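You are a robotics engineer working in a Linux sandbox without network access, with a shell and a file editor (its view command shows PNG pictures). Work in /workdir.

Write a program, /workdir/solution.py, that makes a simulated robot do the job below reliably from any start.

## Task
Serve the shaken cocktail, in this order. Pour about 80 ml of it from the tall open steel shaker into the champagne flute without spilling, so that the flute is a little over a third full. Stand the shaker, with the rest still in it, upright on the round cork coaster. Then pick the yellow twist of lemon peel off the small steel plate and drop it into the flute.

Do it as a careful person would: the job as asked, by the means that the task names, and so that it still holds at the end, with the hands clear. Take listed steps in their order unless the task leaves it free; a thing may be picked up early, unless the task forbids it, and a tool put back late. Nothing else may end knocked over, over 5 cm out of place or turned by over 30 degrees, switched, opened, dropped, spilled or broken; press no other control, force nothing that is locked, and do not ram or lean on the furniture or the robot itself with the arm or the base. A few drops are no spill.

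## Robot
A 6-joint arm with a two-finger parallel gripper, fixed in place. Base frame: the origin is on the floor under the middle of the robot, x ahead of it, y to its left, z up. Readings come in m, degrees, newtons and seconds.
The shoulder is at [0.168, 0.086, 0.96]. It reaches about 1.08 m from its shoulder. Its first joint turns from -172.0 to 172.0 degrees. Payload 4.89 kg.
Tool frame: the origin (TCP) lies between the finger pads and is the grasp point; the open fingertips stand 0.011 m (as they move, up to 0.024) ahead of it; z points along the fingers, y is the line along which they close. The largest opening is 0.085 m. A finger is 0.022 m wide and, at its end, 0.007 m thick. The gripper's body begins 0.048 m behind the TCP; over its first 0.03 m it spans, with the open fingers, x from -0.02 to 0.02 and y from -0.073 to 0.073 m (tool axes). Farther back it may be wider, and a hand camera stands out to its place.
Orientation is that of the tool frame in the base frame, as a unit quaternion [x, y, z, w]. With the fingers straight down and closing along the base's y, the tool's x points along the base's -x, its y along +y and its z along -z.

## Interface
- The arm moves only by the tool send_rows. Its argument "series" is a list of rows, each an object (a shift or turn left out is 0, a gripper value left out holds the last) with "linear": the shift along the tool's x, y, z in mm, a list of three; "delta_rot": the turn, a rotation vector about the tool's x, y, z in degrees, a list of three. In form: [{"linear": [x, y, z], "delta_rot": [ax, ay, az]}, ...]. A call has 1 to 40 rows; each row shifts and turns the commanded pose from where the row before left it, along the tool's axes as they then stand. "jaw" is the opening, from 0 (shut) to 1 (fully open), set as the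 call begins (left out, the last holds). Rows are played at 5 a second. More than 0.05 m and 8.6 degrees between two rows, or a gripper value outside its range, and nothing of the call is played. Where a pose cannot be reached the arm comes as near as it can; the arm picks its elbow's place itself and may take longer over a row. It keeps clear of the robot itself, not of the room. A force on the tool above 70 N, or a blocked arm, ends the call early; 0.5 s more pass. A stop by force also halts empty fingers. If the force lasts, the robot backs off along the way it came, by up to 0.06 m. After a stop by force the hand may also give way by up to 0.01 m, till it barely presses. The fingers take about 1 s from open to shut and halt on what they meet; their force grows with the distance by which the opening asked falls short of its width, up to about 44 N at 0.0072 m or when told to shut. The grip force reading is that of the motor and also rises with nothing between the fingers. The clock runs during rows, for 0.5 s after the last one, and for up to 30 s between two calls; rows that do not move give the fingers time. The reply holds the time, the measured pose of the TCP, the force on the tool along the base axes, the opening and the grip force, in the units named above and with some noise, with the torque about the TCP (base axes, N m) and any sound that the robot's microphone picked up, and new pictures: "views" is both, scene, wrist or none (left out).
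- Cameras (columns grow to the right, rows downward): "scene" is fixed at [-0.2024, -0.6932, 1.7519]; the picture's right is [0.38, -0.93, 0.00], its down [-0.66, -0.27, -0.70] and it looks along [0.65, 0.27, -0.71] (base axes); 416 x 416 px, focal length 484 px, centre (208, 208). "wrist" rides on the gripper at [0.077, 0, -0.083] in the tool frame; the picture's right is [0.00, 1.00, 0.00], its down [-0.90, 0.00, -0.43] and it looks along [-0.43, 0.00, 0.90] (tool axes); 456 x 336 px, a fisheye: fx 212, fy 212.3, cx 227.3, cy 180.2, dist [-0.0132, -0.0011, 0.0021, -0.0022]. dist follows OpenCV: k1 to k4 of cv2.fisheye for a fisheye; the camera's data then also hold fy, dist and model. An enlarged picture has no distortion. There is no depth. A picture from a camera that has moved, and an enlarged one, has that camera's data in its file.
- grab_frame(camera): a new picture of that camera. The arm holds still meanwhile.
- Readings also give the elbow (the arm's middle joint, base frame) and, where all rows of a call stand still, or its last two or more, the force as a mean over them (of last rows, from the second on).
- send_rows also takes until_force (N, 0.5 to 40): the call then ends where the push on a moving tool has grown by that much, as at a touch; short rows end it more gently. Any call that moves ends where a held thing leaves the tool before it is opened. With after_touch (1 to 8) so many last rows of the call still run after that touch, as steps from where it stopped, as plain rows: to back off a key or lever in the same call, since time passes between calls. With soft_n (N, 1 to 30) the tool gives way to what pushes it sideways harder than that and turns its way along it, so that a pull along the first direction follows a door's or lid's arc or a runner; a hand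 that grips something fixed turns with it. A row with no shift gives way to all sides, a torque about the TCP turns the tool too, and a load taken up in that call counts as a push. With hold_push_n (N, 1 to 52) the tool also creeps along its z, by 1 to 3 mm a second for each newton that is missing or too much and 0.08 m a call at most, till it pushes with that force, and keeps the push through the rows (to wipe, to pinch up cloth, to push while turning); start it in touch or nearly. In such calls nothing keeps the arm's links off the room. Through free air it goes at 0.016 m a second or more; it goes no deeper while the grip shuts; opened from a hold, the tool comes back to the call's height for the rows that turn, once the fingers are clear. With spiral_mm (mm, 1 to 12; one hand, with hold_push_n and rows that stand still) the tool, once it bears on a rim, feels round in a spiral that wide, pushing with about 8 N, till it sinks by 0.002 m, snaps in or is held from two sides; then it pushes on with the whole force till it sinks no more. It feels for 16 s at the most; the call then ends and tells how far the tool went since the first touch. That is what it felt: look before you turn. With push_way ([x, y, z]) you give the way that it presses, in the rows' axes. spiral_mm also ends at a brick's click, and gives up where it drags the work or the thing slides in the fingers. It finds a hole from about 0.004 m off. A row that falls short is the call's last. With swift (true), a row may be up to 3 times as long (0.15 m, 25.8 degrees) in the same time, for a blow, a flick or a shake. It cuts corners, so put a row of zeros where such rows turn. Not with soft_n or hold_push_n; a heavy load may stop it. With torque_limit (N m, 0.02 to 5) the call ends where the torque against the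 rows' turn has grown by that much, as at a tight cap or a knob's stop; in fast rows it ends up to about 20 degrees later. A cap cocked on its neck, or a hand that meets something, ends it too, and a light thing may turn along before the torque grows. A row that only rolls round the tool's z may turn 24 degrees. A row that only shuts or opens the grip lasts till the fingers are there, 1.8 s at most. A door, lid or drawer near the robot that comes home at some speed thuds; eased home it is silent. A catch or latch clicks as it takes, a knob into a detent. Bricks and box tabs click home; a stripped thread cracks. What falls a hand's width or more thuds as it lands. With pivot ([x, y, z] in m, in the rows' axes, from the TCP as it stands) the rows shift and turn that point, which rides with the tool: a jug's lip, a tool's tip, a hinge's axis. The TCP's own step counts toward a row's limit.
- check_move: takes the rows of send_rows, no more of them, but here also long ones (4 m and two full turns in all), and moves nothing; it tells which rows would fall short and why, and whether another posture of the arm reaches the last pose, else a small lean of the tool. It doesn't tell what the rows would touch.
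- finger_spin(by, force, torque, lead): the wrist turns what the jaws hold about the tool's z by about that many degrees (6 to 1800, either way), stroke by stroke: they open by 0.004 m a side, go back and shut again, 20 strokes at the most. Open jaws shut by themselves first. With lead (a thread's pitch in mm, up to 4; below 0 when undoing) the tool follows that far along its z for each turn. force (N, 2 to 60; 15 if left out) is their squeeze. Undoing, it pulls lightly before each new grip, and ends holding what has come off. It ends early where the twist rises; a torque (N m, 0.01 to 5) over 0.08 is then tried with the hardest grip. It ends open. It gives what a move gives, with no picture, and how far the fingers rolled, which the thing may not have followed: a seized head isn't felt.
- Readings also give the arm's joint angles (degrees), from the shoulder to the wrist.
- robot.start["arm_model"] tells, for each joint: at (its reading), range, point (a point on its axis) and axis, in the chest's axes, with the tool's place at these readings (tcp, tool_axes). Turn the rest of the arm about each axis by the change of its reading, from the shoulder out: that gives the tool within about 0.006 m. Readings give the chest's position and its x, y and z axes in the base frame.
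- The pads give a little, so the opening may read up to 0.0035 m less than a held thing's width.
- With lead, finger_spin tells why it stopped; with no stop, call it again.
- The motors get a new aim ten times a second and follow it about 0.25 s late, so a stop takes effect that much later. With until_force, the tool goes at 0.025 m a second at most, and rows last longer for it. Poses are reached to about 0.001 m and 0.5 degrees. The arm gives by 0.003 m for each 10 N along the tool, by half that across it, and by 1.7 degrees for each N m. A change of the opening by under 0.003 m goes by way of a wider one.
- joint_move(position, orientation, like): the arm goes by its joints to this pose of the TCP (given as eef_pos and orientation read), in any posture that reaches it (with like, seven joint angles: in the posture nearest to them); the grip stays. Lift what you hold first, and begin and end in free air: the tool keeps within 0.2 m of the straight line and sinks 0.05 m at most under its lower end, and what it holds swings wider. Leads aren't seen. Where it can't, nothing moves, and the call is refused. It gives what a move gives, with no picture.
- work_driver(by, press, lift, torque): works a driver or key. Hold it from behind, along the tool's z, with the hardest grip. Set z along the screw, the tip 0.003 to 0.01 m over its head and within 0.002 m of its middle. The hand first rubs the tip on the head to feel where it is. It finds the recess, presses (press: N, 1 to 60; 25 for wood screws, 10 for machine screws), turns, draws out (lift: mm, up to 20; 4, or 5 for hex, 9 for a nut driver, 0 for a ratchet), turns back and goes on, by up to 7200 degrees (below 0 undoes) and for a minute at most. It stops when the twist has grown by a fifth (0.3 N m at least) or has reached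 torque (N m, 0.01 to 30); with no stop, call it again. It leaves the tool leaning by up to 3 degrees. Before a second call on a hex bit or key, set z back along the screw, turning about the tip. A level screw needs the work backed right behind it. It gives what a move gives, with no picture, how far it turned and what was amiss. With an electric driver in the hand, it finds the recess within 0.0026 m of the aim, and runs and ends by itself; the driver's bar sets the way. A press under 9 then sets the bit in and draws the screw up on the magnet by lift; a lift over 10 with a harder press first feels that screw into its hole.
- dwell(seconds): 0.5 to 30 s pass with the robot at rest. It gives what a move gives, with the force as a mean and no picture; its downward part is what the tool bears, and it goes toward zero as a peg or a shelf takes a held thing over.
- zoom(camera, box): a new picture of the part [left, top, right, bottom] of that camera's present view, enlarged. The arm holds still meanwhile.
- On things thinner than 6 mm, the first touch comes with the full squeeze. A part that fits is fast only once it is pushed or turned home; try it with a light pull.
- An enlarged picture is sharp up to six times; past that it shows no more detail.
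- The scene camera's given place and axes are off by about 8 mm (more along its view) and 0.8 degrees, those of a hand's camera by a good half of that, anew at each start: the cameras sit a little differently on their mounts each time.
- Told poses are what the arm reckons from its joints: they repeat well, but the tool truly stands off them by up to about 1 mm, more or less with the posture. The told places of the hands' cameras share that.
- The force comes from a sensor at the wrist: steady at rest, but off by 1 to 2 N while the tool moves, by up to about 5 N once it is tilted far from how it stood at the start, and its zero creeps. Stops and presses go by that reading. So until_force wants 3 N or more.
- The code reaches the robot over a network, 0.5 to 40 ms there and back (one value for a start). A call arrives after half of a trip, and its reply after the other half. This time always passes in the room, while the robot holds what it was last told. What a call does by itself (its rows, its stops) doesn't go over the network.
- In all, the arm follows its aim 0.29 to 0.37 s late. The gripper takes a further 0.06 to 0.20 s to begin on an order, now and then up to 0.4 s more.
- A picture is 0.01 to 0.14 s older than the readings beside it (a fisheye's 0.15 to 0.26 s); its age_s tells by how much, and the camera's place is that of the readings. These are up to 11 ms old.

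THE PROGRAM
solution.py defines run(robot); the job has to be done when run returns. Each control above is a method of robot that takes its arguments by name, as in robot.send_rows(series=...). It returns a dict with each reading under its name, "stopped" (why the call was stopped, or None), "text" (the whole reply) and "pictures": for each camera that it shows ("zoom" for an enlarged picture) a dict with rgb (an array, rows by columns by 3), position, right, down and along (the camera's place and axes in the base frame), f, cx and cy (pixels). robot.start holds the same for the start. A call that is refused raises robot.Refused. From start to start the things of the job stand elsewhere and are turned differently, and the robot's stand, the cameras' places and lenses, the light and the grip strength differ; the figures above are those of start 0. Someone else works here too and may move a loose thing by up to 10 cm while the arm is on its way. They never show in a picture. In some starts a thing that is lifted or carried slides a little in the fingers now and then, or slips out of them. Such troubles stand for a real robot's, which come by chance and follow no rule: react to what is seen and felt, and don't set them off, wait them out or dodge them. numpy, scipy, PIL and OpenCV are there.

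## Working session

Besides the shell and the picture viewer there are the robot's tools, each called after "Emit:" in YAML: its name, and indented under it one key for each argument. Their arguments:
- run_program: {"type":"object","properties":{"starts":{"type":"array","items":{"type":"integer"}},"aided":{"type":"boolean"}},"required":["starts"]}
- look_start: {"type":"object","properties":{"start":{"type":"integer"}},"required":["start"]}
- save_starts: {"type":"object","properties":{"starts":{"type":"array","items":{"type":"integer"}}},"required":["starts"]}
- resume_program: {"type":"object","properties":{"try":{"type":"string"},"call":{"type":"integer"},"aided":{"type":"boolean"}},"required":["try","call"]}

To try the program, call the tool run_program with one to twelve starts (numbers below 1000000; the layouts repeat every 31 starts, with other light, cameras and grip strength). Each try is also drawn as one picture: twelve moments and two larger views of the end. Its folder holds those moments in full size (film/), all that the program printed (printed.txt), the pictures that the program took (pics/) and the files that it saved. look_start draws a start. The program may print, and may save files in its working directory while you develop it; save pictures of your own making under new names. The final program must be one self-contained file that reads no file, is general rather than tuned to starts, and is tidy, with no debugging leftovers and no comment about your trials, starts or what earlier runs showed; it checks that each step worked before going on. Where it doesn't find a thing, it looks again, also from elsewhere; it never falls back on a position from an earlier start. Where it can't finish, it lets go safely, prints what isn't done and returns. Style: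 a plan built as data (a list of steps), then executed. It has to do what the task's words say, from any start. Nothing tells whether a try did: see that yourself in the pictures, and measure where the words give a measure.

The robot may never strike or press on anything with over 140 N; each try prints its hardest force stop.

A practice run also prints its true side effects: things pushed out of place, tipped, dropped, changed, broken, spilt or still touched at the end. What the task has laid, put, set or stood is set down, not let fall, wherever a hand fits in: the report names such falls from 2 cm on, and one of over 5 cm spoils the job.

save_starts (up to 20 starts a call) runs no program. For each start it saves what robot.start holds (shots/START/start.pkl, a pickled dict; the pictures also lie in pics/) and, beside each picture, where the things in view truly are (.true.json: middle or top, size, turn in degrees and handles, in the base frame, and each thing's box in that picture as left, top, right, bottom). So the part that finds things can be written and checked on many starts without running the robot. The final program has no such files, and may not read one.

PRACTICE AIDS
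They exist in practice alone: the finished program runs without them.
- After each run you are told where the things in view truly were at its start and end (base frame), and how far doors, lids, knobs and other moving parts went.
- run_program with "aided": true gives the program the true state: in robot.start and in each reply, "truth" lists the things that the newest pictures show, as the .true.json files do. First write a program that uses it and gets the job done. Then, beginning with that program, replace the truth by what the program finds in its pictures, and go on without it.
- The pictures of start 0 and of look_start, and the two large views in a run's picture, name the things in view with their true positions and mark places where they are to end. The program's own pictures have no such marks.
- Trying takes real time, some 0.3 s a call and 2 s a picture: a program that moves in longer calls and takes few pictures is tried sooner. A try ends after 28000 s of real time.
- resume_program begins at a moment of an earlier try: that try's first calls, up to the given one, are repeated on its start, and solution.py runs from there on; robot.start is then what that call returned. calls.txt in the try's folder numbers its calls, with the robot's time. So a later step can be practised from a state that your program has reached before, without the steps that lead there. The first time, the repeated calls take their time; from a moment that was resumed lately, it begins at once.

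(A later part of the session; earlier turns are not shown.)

```bash
cd /workdir; cat dev/rec2.py; cat dev/lib2.py; cat dev/show.py; cat runs/029_start140/printed.txt | head -40; cat runs/029_start139/printed.txt | head; ls runs/029_start140 runs/029_start140/pics | head -100
```

```text
# ---- development recorder
import pickle, time, traceback
LOG=[]; EV=[]; TAG=['']; _H=[None]
def ev(*a): EV.append('%.1f %s [%d] '%(_H[0].reading['clock'],TAG[0],len(LOG)-1)+' '.join(str(np.round(x,4).tolist()) if isinstance(x,(float,np.ndarray,np.floating)) else str(x) for x in a))
_take=Camera.take
def _rec(self,control,**k):
    def c(**kk):
        reply=control(**kk); r=self.hand.reading
        LOG.append(dict(cam=self.name,pic=next(iter(reply['pictures'].values())),tool=self.hand.measured() if self.rides else None,aim=self.hand.aim.copy(),err=self.error.copy(),truth=reply.get('truth'),tag=TAG[0],clock=r['clock'],opening=r['opening'],force=r['wrist_force'])); return reply
    return _take(self,c,**k)
Camera.take=_rec
def _wrap(owner,name,show):
    f=owner[name] if isinstance(owner,dict) else getattr(owner,name)
    def g(*a,**k):
        r=f(*a,**k); s=show(r,*a,**k)
        if s is not None: ev(name,*s)
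        return r
    if isinstance(owner,dict): owner[name]=g
    else: setattr(owner,name,g)
G=globals(); SUM=[]
_wrap(G,'best_place',lambda r,l,sh,c,reach,*a,**k:(sh.name,len(l),r[0],r[1]) if reach>0.06 else None)
_wrap(G,'fit',lambda r,l,sh,f,reach:(sh.name,r[0],((r[0]-f)*1e3).round(1)[:2],r[1]) if TAG[0]!='survey' else None)
_wrap(G,'find_mouth',lambda r,v,f,reach:('none',) if r is None else (((r-f)*1e3).round(1),float(np.mean([ring_match(v,(r+MOUTH_HEIGHT*UP)[None],q,180) for q in MOUTH_EDGES]))))
_wrap(G,'drink_in_flute',lambda r,*a:(SUM.append('%d'%r),(float(r),np.array(_H[0].reading['wrist_force']),_H[0].aim[3:]))[1])
_wrap(G,'find_twist',lambda r,*a:r or ('none',))
_M=[0]
_wrap(Grip,'refined',lambda r,*a:_M.append(r[1]))
_wrap(Grip,'seen_in',lambda r,g,v,p:('none',_M[-3:]) if r is None else ((np.linalg.norm(r.rim-g.rim)>0.0035 and SUM.append('u%d>%d/h%d'%(g.upright,r.upright,r.height*1e3))),((r.rim*1e3).round(1),r.upright,'d',round(1e3*r.rim@axis_in_hand(r.upright-90),1),_M[-1],'h',round(r.height*1e3),'pitch',v.tool[4],'open',_H[0].reading['opening'],np.array(_H[0].reading['wrist_force'])))[1])
_wrap(Worker,'begin',lambda r,b,path,rg,t:(t.name,r,float(b.room(without=t,lowest=-0.06).clearance(between(path(*r),5),b.load))))
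_wrap(Worker,'touch_down',lambda r,b,d:(b.hand.aim[2]-b.hand.trail[-1][2],b.hand.aim[:3]))
_wrap(Bartender,'check_twist',lambda r,b:(b.twist_in_hand,b.hand.reading['opening']))
_wrap(Hand,'play',lambda r,*a,**k:(r,) if r else None)
_wrap(Chart,'true_up',lambda r,c,l:(c.surface,c.eye.error,c.scene.error))
_dose=Bartender.dose
def _dose2(self,p):
    self.hand.wait(2); a=self.hand.reading['wrist_force']; _dose(self,p); ev('weight',np.array(self.hand.reading['wrist_force'])-a,self.served)
Bartender.dose=_dose2
_co=Bartender.carry_out
def _co2(self,step):
    _H[0]=self.hand; TAG[0]=step.action.__name__; _H.append(self); return _co(self,step)
Bartender.carry_out=_co2
_print=print
def print(*a,**k): ev('PRINT',*a); _print(*a,**k)
_run=run
def run(robot):
    try: _run(robot)
    except Exception: traceback.print_exc()
    finally:
        _print(*SUM); b=_H[-1]
        try:
            TAG[0]='end'; b.scene.close_up(b.places[FLUTE]+0.07*UP,0.1)
        except Exception: pass
        pickle.dump(dict(start=dict(robot.start),log=LOG,ev=EV,places={s.name:p for s,p in b.places.items()},surface=b.chart.surface),open('log.pkl','wb')); open('ev.txt','w').write('\n'.join(EV)+'\n')
exec(open('/workdir/dev/lib.py').read())
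def load2(run):
    d=pickle.load(open(f'/workdir/runs/{run}/log.pkl','rb')); V=[]
    class R: start=d['start']
    h=Hand(R); cams={n:Camera(h,n) for n in ('wrist','scene')}
    for e in d['log']:
        v=View.of(e['pic']); c=cams[e['cam']]; c.error=e['err']
        V.append(replace(c.at(e['tool'] if e['tool'] is not None else e['aim']),rgb=v.rgb,lines=v.lines,focal=v.focal,centre=v.centre,fisheye=v.fisheye))
    return V,d
def runs(pat): return sorted((p.split('/')[-2] for p in glob.glob(f'/workdir/runs/{pat}/log.pkl')),key=lambda r:(r[:3],int(r.split('start')[1])))
def evs(d,key): return [(int(e.split('[')[1].split(']')[0]),e) for e in d['ev'] if key in e]
import pickle,sys,numpy as np,cv2
def sheet(ims,path,cols=3,size=None):
    h=max(i.shape[0] for i in ims); w=max(i.shape[1] for i in ims)
    ims=[np.pad(i,((0,h-i.shape[0]),(0,w-i.shape[1]),(0,0))) for i in ims]
    while len(ims)%cols: ims.append(ims[0]*0)
    im=np.vstack([np.hstack(ims[i:i+cols]) for i in range(0,len(ims),cols)])
    if size: im=cv2.resize(im,None,fx=size,fy=size,interpolation=cv2.INTER_AREA)
    cv2.imwrite(path,im[:,:,::-1])
if __name__=='__main__':
    L=pickle.load(open(sys.argv[1]+'/log.pkl','rb')); L=L['log'] if isinstance(L,dict) else L
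    idx=eval(sys.argv[2]) if len(sys.argv)>2 else range(len(L))
    ims=[]
    for i in idx:
        im=L[i]['pic']['rgb'].copy(); cv2.putText(im,f"{i} {L[i]['tag']}",(4,16),0,0.5,(0,255,0),1); ims.append(im)
    sheet(ims,'v/s.png',int(sys.argv[3]) if len(sys.argv)>3 else 3,float(sys.argv[4]) if len(sys.argv)>4 else None)
Could not pour 80 ml into the flute: the shaker has slid far in the fingers
Could not pour 80 ml into the flute: the shaker has slid far in the fingers
Could not drop the twist into the flute: the twist fell beside the flute
Could not drop the twist into the flute: no room for the hand at the twist
Could not drop the twist into the flute: no room for the hand at the twist
Could not drop the twist into the flute: no room for the hand at the twist
Could not drop the twist into the flute: no room for the hand at the twist
Not done: drop the twist into the flute
u35>34/h114 u34>47/h115 u35>31/h108 0 u31>48/h111 0 16 56 75 82
Could not drop the twist into the flute: stopped in row 7: the held thing left the tool; the commanded pose is now the measured one
Could not drop the twist into the flute: the twist fell beside the flute
Served 79 ml with the twist; the shaker stands on the coaster.
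u33>28/h117 u28>42/h119 0 7 42 78 u42>42/h118
runs/029_start140:
calls.txt
ev.txt
film
film.png
log.pkl
pics
printed.txt
solution.py

runs/029_start140/pics:
000_scene.json
000_scene.png
000_wrist.json
000_wrist.png
003_zoom.json
003_zoom.png
004_zoom.json
004_zoom.png
005_zoom.json
005_zoom.png
006_zoom.json
006_zoom.png
012_zoom.json
012_zoom.png
013_zoom.json
013_zoom.png
014_zoom.json
014_zoom.png
015_zoom.json
015_zoom.png
020_zoom.json
020_zoom.png
021_zoom.json
021_zoom.png
022_zoom.json
022_zoom.png
023_zoom.json
023_zoom.png
030_zoom.json
030_zoom.png
031_zoom.json
031_zoom.png
032_zoom.json
032_zoom.png
033_zoom.json
033_zoom.png
041_zoom.json
041_zoom.png
045_zoom.json
045_zoom.png
050_wrist.json
050_wrist.png
054_wrist.json
054_wrist.png
060_wrist.json
060_wrist.png
062_zoom.json
062_zoom.png
069_wrist.json
069_wrist.png
077_wrist.json
077_wrist.png
080_wrist.json
080_wrist.png
093_zoom.json
093_zoom.png
096_zoom.json
096_zoom.png
101_wrist.json
101_wrist.png
104_wrist.json
104_wrist.png
109_wrist.json
109_wrist.png
110_zoom.json
110_zoom.png
116_wrist.json
116_wrist.png
117_zoom.json
117_zoom.png
122_wrist.json
122_wrist.png
132_wrist.json
132_wrist.png
135_wrist.json
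135_wrist.png
147_zoom.json
147_zoom.png
150_zoom.json
150_zoom.png
154_wrist.json
154_wrist.png
158_wrist.json
158_wrist.png
162_wrist.json
162_wrist.png
163_zoom.json
163_zoom.png
169_wrist.json
```

View /workdir/runs/029_start140/film.png

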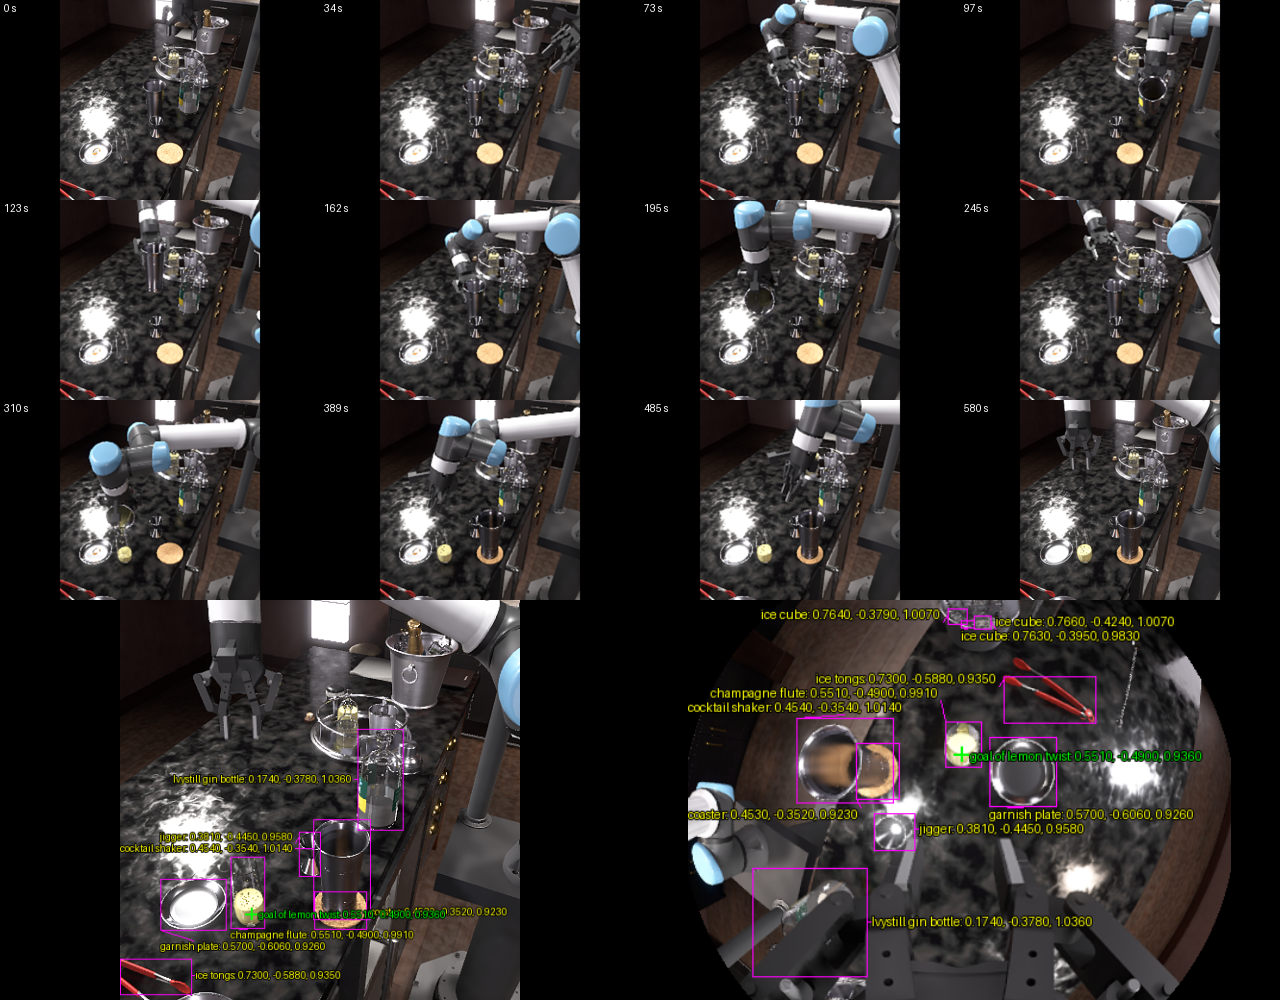

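```bash
cd /workdir; for s in 139 140; do echo == $s; grep -E "twist" runs/029_start$s/ev.txt | cut -c1-200; done; cat dev/tw_set.py dev/tw_test.py
```

```text
== 139
219.8 pick_up_twist [38] fit plate [0.471, -0.7092, 0.92] [0.9, 0.3] 0.8052
219.8 pick_up_twist [39] find_twist [0.4685, -0.7093, 0.9255] 176.8574
223.3 pick_up_twist [39] begin plate [180.0, 90.0] 0.0269
224.6 pick_up_twist [40] find_twist [0.4699, -0.7097, 0.9255] 173.7405
231.1 pick_up_twist [40] play stopped in row 18: the force on the tool changed by as much as was asked; the commanded pose now lies on the row's line, as far along as the tool got
231.1 pick_up_twist [40] touch_down -0.0698 [0.469, -0.7101, 0.9452]
239.2 pick_up_twist [41] check_twist [-0.0005, 0.0, 0.0195] 0.0245
253.7 drop_twist [41] begin flute [-125.0, 30.0] 0.0371
255.1 drop_twist [42] fit flute [0.23, -0.6587, 0.92] [-0.5, 0.2] 0.5837
258.9 drop_twist [43] check_twist [0.0095, 0.0, 0.0195] 0.0241
258.9 drop_twist [44] fit flute [0.2303, -0.6587, 0.92] [0.3, 0.0] 0.5402
261.1 drop_twist [44] play stopped in row 7: the held thing left the tool; the commanded pose is now the measured one
264.1 drop_twist [44] PRINT Could not drop the twist into the flute: stopped in row 7: the held thing left the tool; the commanded pose is now the measured one
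281.3 drop_twist [45] fit plate [0.4705, -0.7133, 0.92] [-0.5, -4.1] 0.8169
281.3 drop_twist [46] find_twist none
286.4 drop_twist [47] find_twist [0.3031, -0.6165, 0.9255] 135.8255
290.9 drop_twist [47] begin plate [205.0, 110.0] 0.0074
292.3 drop_twist [48] find_twist [0.3025, -0.6166, 0.9255] 143.1786
298.9 drop_twist [48] play stopped in row 18: the force on the tool changed by as much as was asked; the commanded pose now lies on the row's line, as far along as the tool got
298.9 drop_twist [48] touch_down -0.0704 [0.3045, -0.6167, 0.9451]
307.2 drop_twist [49] check_twist [0.0, 0.0, 0.0075] 0.0061
318.9 drop_twist [49] begin flute [-130.0, 30.0] 0.044
320.2 drop_twist [50] fit flute [0.2303, -0.6581, 0.92] [0.0, 0.5] 0.6671
324.1 drop_twist [51] check_twist [0.0, 0.0, 0.0075] 0.0032
324.1 drop_twist [52] fit flute [0.2302, -0.6583, 0.92] [-0.1, -0.1] 0.3693
335.6 drop_twist [53] fit flute [0.2306, -0.6579, 0.92] [0.4, 0.4] 0.6847
335.6 drop_twist [54] find_twist [0.1586, -0.7064, 0.9255] 87.4142
338.8 drop_twist [54] PRINT Could not drop the twist into the flute: the twist fell beside the flute
354.4 drop_twist [55] fit plate [0.4701, -0.7133, 0.92] [-0.4, 0.0] 0.8101
354.4 drop_twist [56] find_twist none
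359.1 drop_twist [57] find_twist [0.3418, -0.6414, 0.9255] 148.9796
363.2 drop_twist [57] begin plate [180.0, 90.0] 0.0416
364.5 drop_twist [58] find_twist [0.3456, -0.6431, 0.9255] 148.8726
371.1 drop_twist [58] play stopped in row 19: the force on the tool changed by as much as was asked; the commanded pose now lies on the row's line, as far along as the tool got
371.1 drop_twist [58] touch_down -0.0722 [0.3458, -0.6421, 0.9428]
379.2 drop_twist [59] check_twist [-0.002, 0.0, 0.0195] 0.0245
391.8 drop_twist [59] begin flute [-125.0, 30.0] 0.0368
393.1 drop_twist [60] fit flute [0.2303, -0.6587, 0.92] [-0.3, -0.8] 0.5991
397.0 drop_twist [61] check_twist [0.0095, 0.0, 0.0195] 0.0241
397.0 drop_twist [62] fit flute [0.23, -0.6591, 0.92] [-0.4, -0.4] 0.5564
408.3 drop_twist [63] fit flute [0.2302, -0.6584, 0.92] [0.3, 0.7] 0.6575
408.3 drop_twist [64] find_twist none
412.8 drop_twist [65] find_twist none
412.8 drop_twist [65] PRINT Served 79 ml with the twist; the shaker stands on the coaster.
== 140
390.8 pick_up_twist [60] fit plate [0.5706, -0.6104, 0.92] [0.1, -0.4] 0.8047
390.8 pick_up_twist [61] find_twist [0.568, -0.6102, 0.9255] 174.9338
395.0 pick_up_twist [61] begin plate [180.0, 90.0] 0.0245
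396.3 pick_up_twist [62] find_twist [0.5689, -0.6103, 0.9255] 173.2833
402.4 pick_up_twist [62] play stopped in row 16: the force on the tool changed by as much as was asked; the commanded pose now lies on the row's line, as far along as the tool got
402.4 pick_up_twist [62] touch_down -0.069 [0.5689, -0.6097, 0.946]
410.5 pick_up_twist [63] check_twist [-0.0005, 0.0, 0.0195] 0.0236
416.0 drop_twist [63] begin flute [35.0, 30.0] 0.0563
417.3 drop_twist [64] fit flute [0.5511, -0.49, 0.92] [-0.1, 0.0] 0.4998
421.2 drop_twist [65] check_twist [0.0095, 0.0, 0.0195] 0.0236
421.2 drop_twist [66] fit flute [0.5511, -0.4899, 0.92] [0.0, 0.1] 0.5091
432.9 drop_twist [67] fit flute [0.5513, -0.4899, 0.92] [0.1, 0.0] 0.5526
432.9 drop_twist [68] find_twist none
437.5 drop_twist [69] find_twist [0.5902, -0.4667, 0.9255] 115.2172
437.5 drop_twist [69] PRINT Could not drop the twist into the flute: the twist fell beside the flute
446.8 drop_twist [70] fit plate [0.5706, -0.6059, 0.92] [0.0, 4.5] 0.808
446.8 drop_twist [71] find_twist none
450.9 drop_twist [72] find_twist none
463.2 drop_twist [73] find_twist none
473.0 drop_twist [74] find_twist [0.5838, -0.474, 0.9255] 122.2869
473.0 drop_twist [74] PRINT Could not drop the twist into the flute: no room for the hand at the twist
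481.9 drop_twist [75] fit plate [0.571, -0.6062, 0.92] [0.4, -0.3] 0.7998
481.9 drop_twist [76] find_twist none
486.0 drop_twist [77] find_twist none
498.4 drop_twist [78] find_twist none
508.2 drop_twist [79] find_twist [0.5848, -0.4759, 0.9255] 122.2284
508.2 drop_twist [79] PRINT Could not drop the twist into the flute: no room for the hand at the twist
517.0 drop_twist [80] fit plate [0.5704, -0.6058, 0.92] [-0.6, 0.4] 0.8098
517.0 drop_twist [81] find_twist none
521.2 drop_twist [82] find_twist none
533.8 drop_twist [83] find_twist none
543.6 drop_twist [84] find_twist [0.5845, -0.4755, 0.9255] 123.4557
543.6 drop_twist [84] PRINT Could not drop the twist into the flute: no room for the hand at the twist
552.5 drop_twist [85] fit plate [0.5705, -0.6059, 0.92] [0.1, -0.1] 0.8061
552.5 drop_twist [86] find_twist none
556.7 drop_twist [87] find_twist none
569.4 drop_twist [88] find_twist none
579.2 drop_twist [89] find_twist [0.5863, -0.4762, 0.9255] 120.3896
579.2 drop_twist [89] PRINT Could not drop the twist into the flute: no room for the hand at the twist
579.2 drop_twist [89] PRINT Not done: drop the twist into the flute
exec(open('dev/lib2.py').read())
# (view, centre, reach, expected or None, label)
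S=[]
fallen={'020_start126':(0.3075,-0.564),'020_start130':(0.199,-0.676),'020_start135':(0.814,-0.169)}
for r in runs('019_*')+runs('020_*'):
    V,d=load2(r); plate=d['places']['plate']; T=truth_of(int(r.split('start')[1]))
    for i,e in evs(d,'find_twist'):
        v=V[i]; c=v.on_plane((v.size-1)/2,d['surface']+0.0055); reach=np.linalg.norm(c-v.position)*v.size[0]/2/v.focal[0]
        S.append(dict(view=v,c=c,reach=min(reach,0.22),run=r,i=i,tag=e.split()[1],old=e.split('find_twist')[1],true=T['twist']))
pickle.dump([dict(s,view=s['view'].__dict__) for s in S],open('v/tw.pkl','wb')); print(len(S))
for s in S:
    if (s['run'][-3:],s['i']) in [('135',42),('132',44),('137',58),('130',53),('126',44),('126',43)]:
        v=s['view']; im=v.rgb.astype(int); k=(im[...,0]-im[...,2]>25)&(im[...,0]>150)
        lab,n=ndimage.label(k); 
        for j in np.argsort(-np.bincount(lab.ravel())[1:])[:3]+1:
            p=im[lab==j]; print(s['run'],s['i'],len(p),np.array(ndimage.center_of_mass(lab==j)).round(),np.percentile(p,[10,50,90],axis=0).astype(int).tolist())
exec(open('dev/lib2.py').read())
S=pickle.load(open('v/tw.pkl','rb')); last=None; t=time.time()
for s in S:
    v=View(**s['view']); r=find_twist(v,s['c'],s['reach'])
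    if s['run']!=last: print('\n'+s['run'][-3:],end=' '); last=s['run']
    o='none' not in s['old']
    if r is None: print(f"{s['i']}{s['tag'][0]}:-"+('!' if o else ''),end=' ')
    else:
        e=(r[0][:2]-s['true'])*1e3; print(f"{s['i']}{s['tag'][0]}:({e[0]:.0f},{e[1]:.0f},{r[1]%180:.0f})"+('' if o else '*'),end=' ')
print(time.time()-t)
```

```bash
cd /workdir; python dev/show.py runs/029_start140 "[65,66,67,68,69,72,73,74,79]" 3 0.9; cp v/s.png v/s140.png; python dev/show.py runs/029_start139 "[41,43,44,47,48,49,50,51,52,53,54,57,58,59,61,62,64,65]" 6 0.5
```

```text
(no output)
```

View /workdir/v/s140.png

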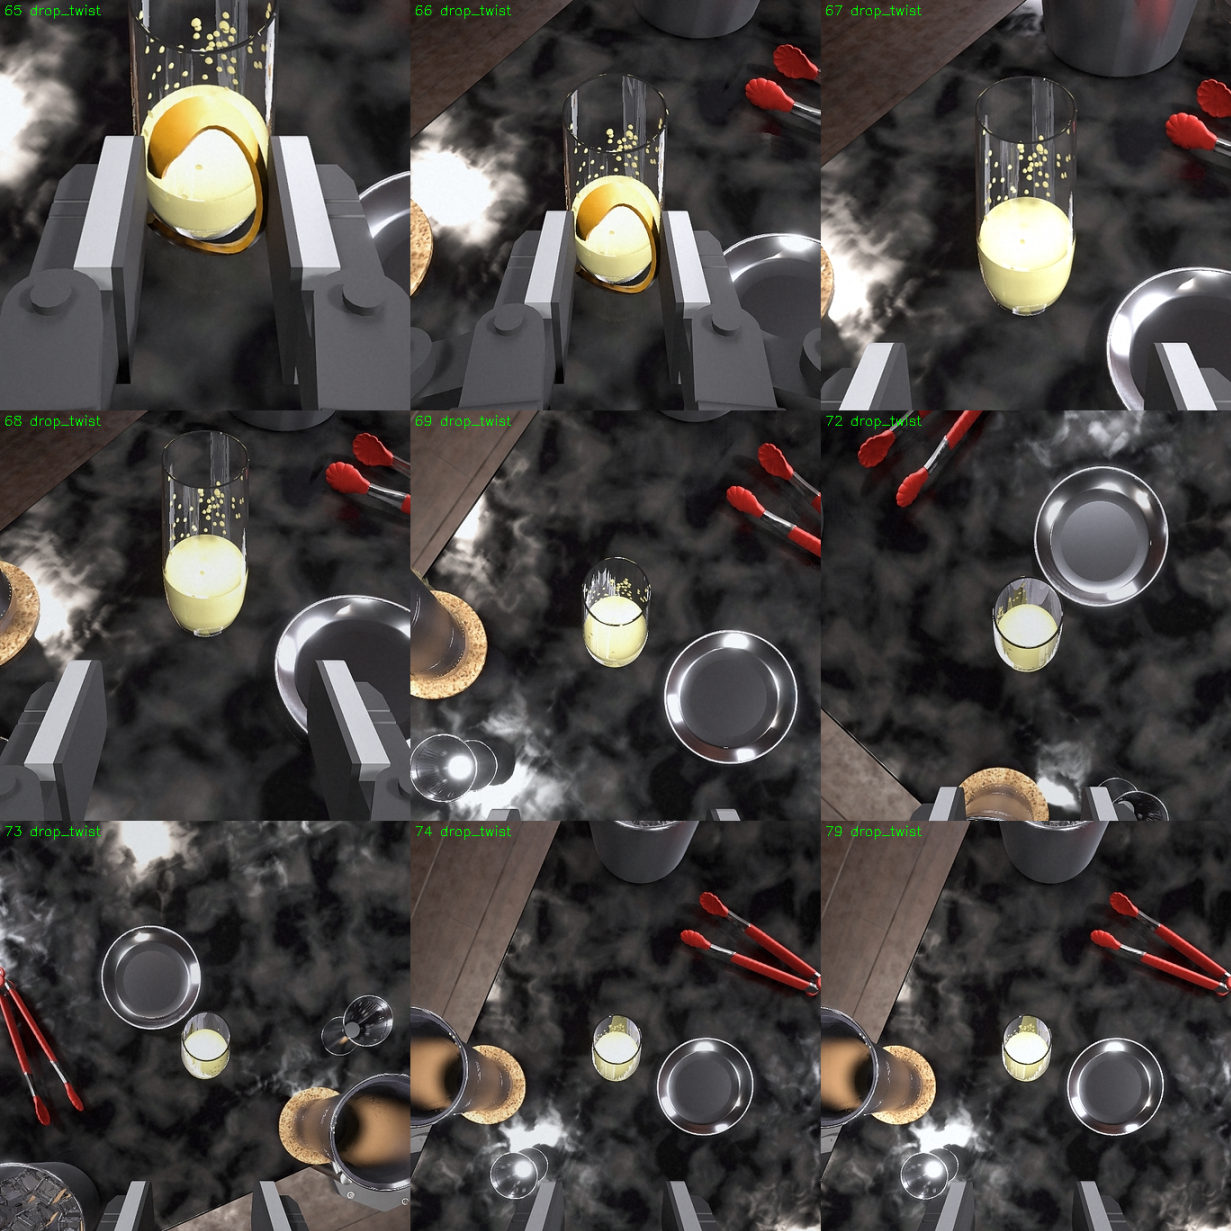

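View /workdir/v/s.png

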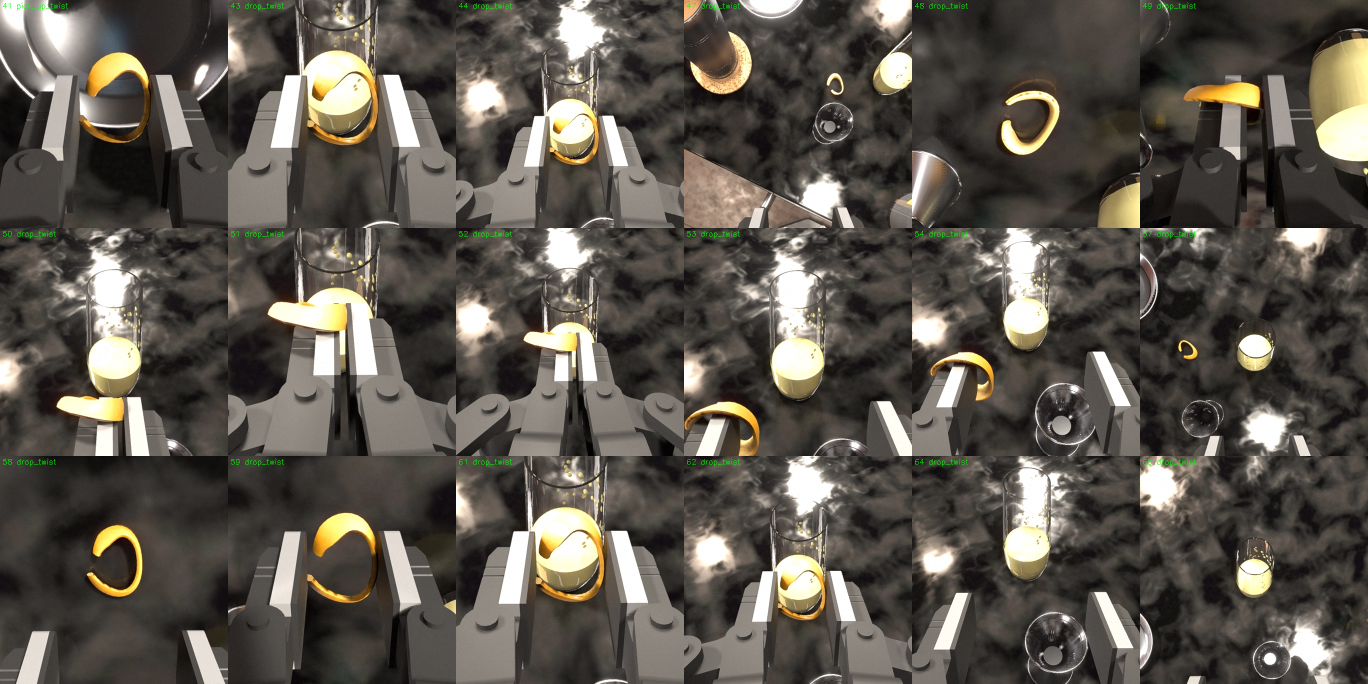

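```bash
cd /workdir; grep -h check_twist runs/02[1-9]_*/ev.txt | awk '{print $2,$5,$7,$8}' | sort | uniq -c | sort -k2,2 -k5,5n | head -80; cat dev/lib.py; cat src/40_view.py
```

```text
      1 [11] 0.0, 0.0242 
      1 [15] 0.0, 0.0242 
      1 [3] 0.0, 0.0242 
      1 [7] 0.0, 0.0242 
      1 drop_twist [0.0, 0.0075] 0.0032
      1 drop_twist [0.0, 0.0075] 0.0061
      1 drop_twist [0.0, 0.0075] 0.008
      3 drop_twist [0.0095, 0.0195] 0.0236
      1 drop_twist [0.0035, 0.0195] 0.0239
      2 drop_twist [0.0095, 0.0195] 0.0239
      1 drop_twist [0.0005, 0.0195] 0.024
      1 drop_twist [0.0095, 0.0195] 0.024
      2 drop_twist [0.003, 0.0195] 0.024
      2 drop_twist [0.0095, 0.0195] 0.0241
      1 drop_twist [-0.002, 0.0195] 0.0245
      1 pick_up_twist [-0.0015, 0.0195] 0.0236
      2 pick_up_twist [-0.0005, 0.0195] 0.0236
      1 pick_up_twist [0.0015, 0.0195] 0.0237
      1 pick_up_twist [-0.0005, 0.0195] 0.0239
      3 pick_up_twist [-0.001, 0.0195] 0.0239
      1 pick_up_twist [-0.0005, 0.0195] 0.024
      1 pick_up_twist [-0.0015, 0.0195] 0.024
      1 pick_up_twist [-0.002, 0.0195] 0.024
      1 pick_up_twist [-0.0005, 0.0195] 0.0245
import glob,pickle,json,sys,time
sys.path.insert(0,'/workdir/dev')
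from show import sheet
for _f in sorted(glob.glob('/workdir/src/*.py')): exec(compile(open(_f).read(),_f,'exec'))
np.set_printoptions(precision=4,suppress=True,linewidth=170)
def truth_of(s):
    T={}
    for cam in ['scene','wrist']:
        for t in json.load(open(f'/workdir/shots/{s%31}/pics/000_{cam}.true.json'))['things']: T[t['name']]=t
    P={n.split()[-1]:np.array(T[n]['centre'][:2]) for n in ['cocktail shaker','champagne flute','coaster','lemon twist']}
    tw=T['lemon twist']; Rz=Rotation.from_euler('z',tw['yaw'],degrees=True).as_matrix()[:2,:2]
    for n,xy in dict(bottle=(.174,-.428),jigger=(.381,-.495),plate=(.57,-.66),lid=(-.06,-.428),tray=(-.162,-.598),pail=(.81,-.45),mixer=(.922,-.54)).items():
        P[n]=P['twist']+Rz@(np.array(xy)-[0.568,-0.659])
    return P
def load(run):
    d=pickle.load(open(f'/workdir/runs/{run}/log.pkl','rb')); V=[]
    class R: start=d['start']
    h=Hand(R); d['cams']={n:Camera(h,n) for n in ('wrist','scene')}
    for e in d['log']:
        v=View.of(e['pic']); V.append((e['tag'],replace(d['cams'][e['cam']].at(e['tool'] if e['tool'] is not None else e['aim']),rgb=v.rgb,lines=v.lines,focal=v.focal,centre=v.centre,fisheye=v.fisheye)))
    return V,truth_of(int(run.split('start')[1])),d
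def unwrap(v,xy,H,Rm,k=3):
    h=np.arange(H,-15,-1/k)[:,None]/1000; r=np.arange(-Rm,Rm,1/k)[None,:]/1000
    d=np.append(np.array(xy)-v.position[:2],0); D=np.linalg.norm(d); d/=D; n=np.array([d[1],-d[0],0])
    P=np.append(xy,0.92)+h[...,None]*UP+(r*np.sqrt(1-(r/D)**2))[...,None]*n-(r*r/D)[...,None]*d
    u=v.project(P).astype(np.float32); im=cv2.remap(v.rgb,u[...,0],u[...,1],cv2.INTER_CUBIC)
    im=(255*(im/255.)**0.6).astype(np.uint8)
    for y in range(0,H,20): cv2.line(im,(0,int((H-y)*k)),(12,int((H-y)*k)),(0,255,0)); cv2.putText(im,str(y),(14,int((H-y)*k)+4),0,0.35,(0,255,0))
    for x in range(-Rm//10*10+10,Rm,10):
        for y in range(0,H,10): im[int((H-y)*k)-1:int((H-y)*k)+1,int((x+Rm)*k)]=(255,0,0)
    return im
RUNS=sorted((p.split('/')[-2] for p in glob.glob('/workdir/runs/018_*/log.pkl')),key=lambda r:int(r.split('start')[1]))
def raw(e):
    return View.of(e['pic'],e['tool'])
def tru(e,name):
    for t in e['truth'] or []:
        if name in t['name'] and 'cap' not in t['name'] and (name!='bottle' or 'gin' in t['name']): return t
def loadc(run):
    V,T,d=load(run); we,se,surf,P=pickle.load(open(f'/workdir/runs/{run}/cal.pkl','rb')); d['cams']['wrist'].error=we; d['cams']['scene'].error=se
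    return [v.corrected(se if v.tool is None else we) for _,v in V],T,d,surf,P
def pic(run,i,g=0.7): 
    im=pickle.load(open(f'/workdir/runs/{run}/log.pkl','rb'))['log'][i]['pic']['rgb']; return (255*(im/255.)**g).astype(np.uint8)
# ---------------------------------------------------------------- pictures

def line_map(rgb):
    """For each pixel, how clearly a sharp line runs through it, as a vector at twice the angle of its normal.

    A third channel is one wherever the picture tells anything.
    """
    tone = np.sqrt(rgb.astype(np.float32) + 4)
    tone = cv2.GaussianBlur(tone, (0, 0), 0.7) - cv2.GaussianBlur(tone, (0, 0), 3.0)
    across, down = cv2.Sobel(tone, cv2.CV_32F, 1, 0), cv2.Sobel(tone, cv2.CV_32F, 0, 1)
    moments = np.dstack([dot(across, across) - dot(down, down), 2 * dot(across, down), dot(across, across) + dot(down, down)])
    moments = cv2.GaussianBlur(moments, (0, 0), 0.8)
    energy = moments[..., 2]
    usual = 0.5 * energy + cv2.GaussianBlur(energy, (0, 0), 3.0) + 3 * np.median(energy) + 1e-6
    lines = np.dstack([moments[..., 0] / usual, moments[..., 1] / usual, np.ones_like(usual)])
    return np.pad(lines[2:-2, 2:-2], ((2, 2), (2, 2), (0, 0)))


@dataclass
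class View:
    """A picture with its camera: place, axes (right, down, along as columns) and lens."""
    rgb: np.ndarray
    lines: np.ndarray
    position: np.ndarray
    axes: np.ndarray
    focal: np.ndarray
    centre: np.ndarray
    fisheye: np.ndarray = None
    tool: np.ndarray = None                       # the pose of the hand, if that carries the camera
    error: np.ndarray = 0.0                       # of the mount, as far as it is allowed for

    @classmethod
    def of(cls, picture):
        axes = Rotation.from_matrix(np.column_stack([picture[k] for k in ("right", "down", "along")])).as_matrix()
        return cls(picture["rgb"], line_map(picture["rgb"]), np.array(picture["position"], float), axes,
                   np.array([picture["f"], picture.get("fy", picture["f"])]), np.array([picture["cx"], picture["cy"]]) - 0.5,
                   picture["dist"] if picture.get("model") == "fisheye" else None)

    @property
    def size(self):
        return np.array(self.rgb.shape[1::-1])

    def project(self, points):
        """Pixel (column, row) of points; those behind the camera land far outside the picture."""
        local = (points - self.position) @ self.axes
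        flat = local[..., :2] / np.maximum(local[..., 2:], 1e-4)
        if self.fisheye is not None:
            slope = np.linalg.norm(flat, axis=-1, keepdims=True) + 1e-9
            angle = np.arctan(slope)
            flat = flat / slope * angle * np.polyval([*self.fisheye[::-1], 1.0], angle ** 2)
        return flat * self.focal + self.centre

    def inside(self, pixels, margin=2):
        return ((pixels > margin) & (pixels < self.size - 1 - margin)).all(-1)

    def on_plane(self, pixels, height):
        """Where the rays through pixels of an undistorted picture meet a level plane."""
        flat = (pixels - self.centre) / self.focal
        rays = np.concatenate([flat, np.ones_like(flat[..., :1])], -1) @ self.axes.T
        return self.position + rays * (height - self.position[2]) / np.minimum(rays[..., 2:], -1e-3)

    def from_hand(self):
        """The same view in the frame of the tool that carries the camera."""
        axes = axes_of(self.tool)
        return replace(self, position=(self.position - self.tool[:3]) @ axes, axes=axes.T @ self.axes, tool=None)

    def corrected(self, error):
        """The view with an error of the mount allowed for: a shift and a turn in the frame that carries the camera."""
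        frame = np.eye(3) if self.tool is None else axes_of(self.tool)
        shift, turn = (error - self.error).reshape(2, 3) @ frame.T
        return replace(self, position=self.position + shift, axes=Rotation.from_rotvec(turn).as_matrix() @ self.axes, error=error)


def sample(image, pixels):
    """Bilinear values of an image at an array of pixels."""
    flat = pixels.reshape(-1, 2).astype(np.float32)
    padded = np.pad(flat, ((0, -len(flat) % 512), (0, 0))).reshape(-1, 512, 2)
    values = cv2.remap(image, padded, None, cv2.INTER_LINEAR)
    return values.reshape((-1,) + image.shape[2:])[:len(flat)].reshape(pixels.shape[:-1] + image.shape[2:])


AHEAD = np.array([[228.0, 130.0]])                      # where in the hand camera's picture to look
ASIDE = np.array([[85.0, 85.0], [370.0, 85.0]])         # the same with the shaker in the way


class Camera:
    """The scene camera or the hand camera, with what is known about the error of its mount."""

    def __init__(self, hand, name):
        self.hand, self.name = hand, name
        self.rides = name == "wrist"
        self.mount = View.of(hand.robot.start["pictures"][name])
        self.error = np.zeros(6)
        if self.rides:
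            self.mount = replace(self.mount, tool=hand.aim).from_hand()

    def at(self, pose):
        """The camera as it would stand at a pose of the hand."""
        view, axes = self.mount, axes_of(pose)
        if self.rides:
            view = replace(view, position=pose[:3] + axes @ view.position, axes=axes @ view.axes, tool=pose)
        return view.corrected(self.error)

    def take(self, control, **arguments):
        if self.rides and not self.hand.at_rest:
            self.hand.wait()
        view = View.of(next(iter(control(camera=self.name, **arguments)["pictures"].values())))
        return replace(self.at(self.hand.measured()), rgb=view.rgb, lines=view.lines, focal=view.focal,
                       centre=view.centre, fisheye=view.fisheye)

    def frame(self):
        return self.take(self.hand.robot.grab_frame)

    def enlarge(self, pixel, half):
        """An enlarged square part of the picture, round a pixel."""
        half = np.clip(half, self.mount.size.max() / 12, self.mount.size.min() / 2)
        column, row = np.clip(pixel, half, self.mount.size - half)
        box = [float(edge) for edge in (column - half, row - half, column + half, row + half)]
        return self.take(self.hand.robot.zoom, box=box)

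    def panorama(self, pixel, half):
        """The same in four quarters, for twice the detail."""
        middle = np.clip(pixel, half, self.mount.size - half)
        return [self.enlarge(middle + half / 2 * np.array(way), half / 2) for way in itertools.product((-1, 1), repeat=2)]

    def box_round(self, point, radius):
        """Middle and half width of the part of the picture that shows a ball."""
        whole = self.at(self.hand.aim)
        return whole.project(point), whole.focal[0] * np.arctan2(radius, np.linalg.norm(point - whole.position))

    def close_up(self, point, radius):
        return self.enlarge(*self.box_round(point, radius))

    def poses_facing(self, point, heading, pitch, distance, pixels):
        """Poses from which a point shows at one of these pixels, those nearest to the wish first."""
        grid = np.meshgrid(np.arange(-180, 180, 10), [-16, -8, 0, 8, 16], [0.85, 1.0, 1.15, 1.3, 1.5], range(len(pixels)))
        turn, tip, scale, which = (values.ravel() for values in grid)
        flat = (pixels - self.mount.centre) / self.mount.focal
        angle = np.linalg.norm(flat, axis=1, keepdims=True)
        sights = np.hstack([flat / angle * np.sin(angle), np.cos(angle)]) @ self.mount.axes.T
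        poses = pose_placing(self.mount.position + distance * scale[:, None] * sights[which], point, heading + turn, pitch + tip)
        return poses[np.argsort((turn / 40) ** 2 + (tip / 10) ** 2 + (np.log(scale) / 0.2) ** 2)]
```

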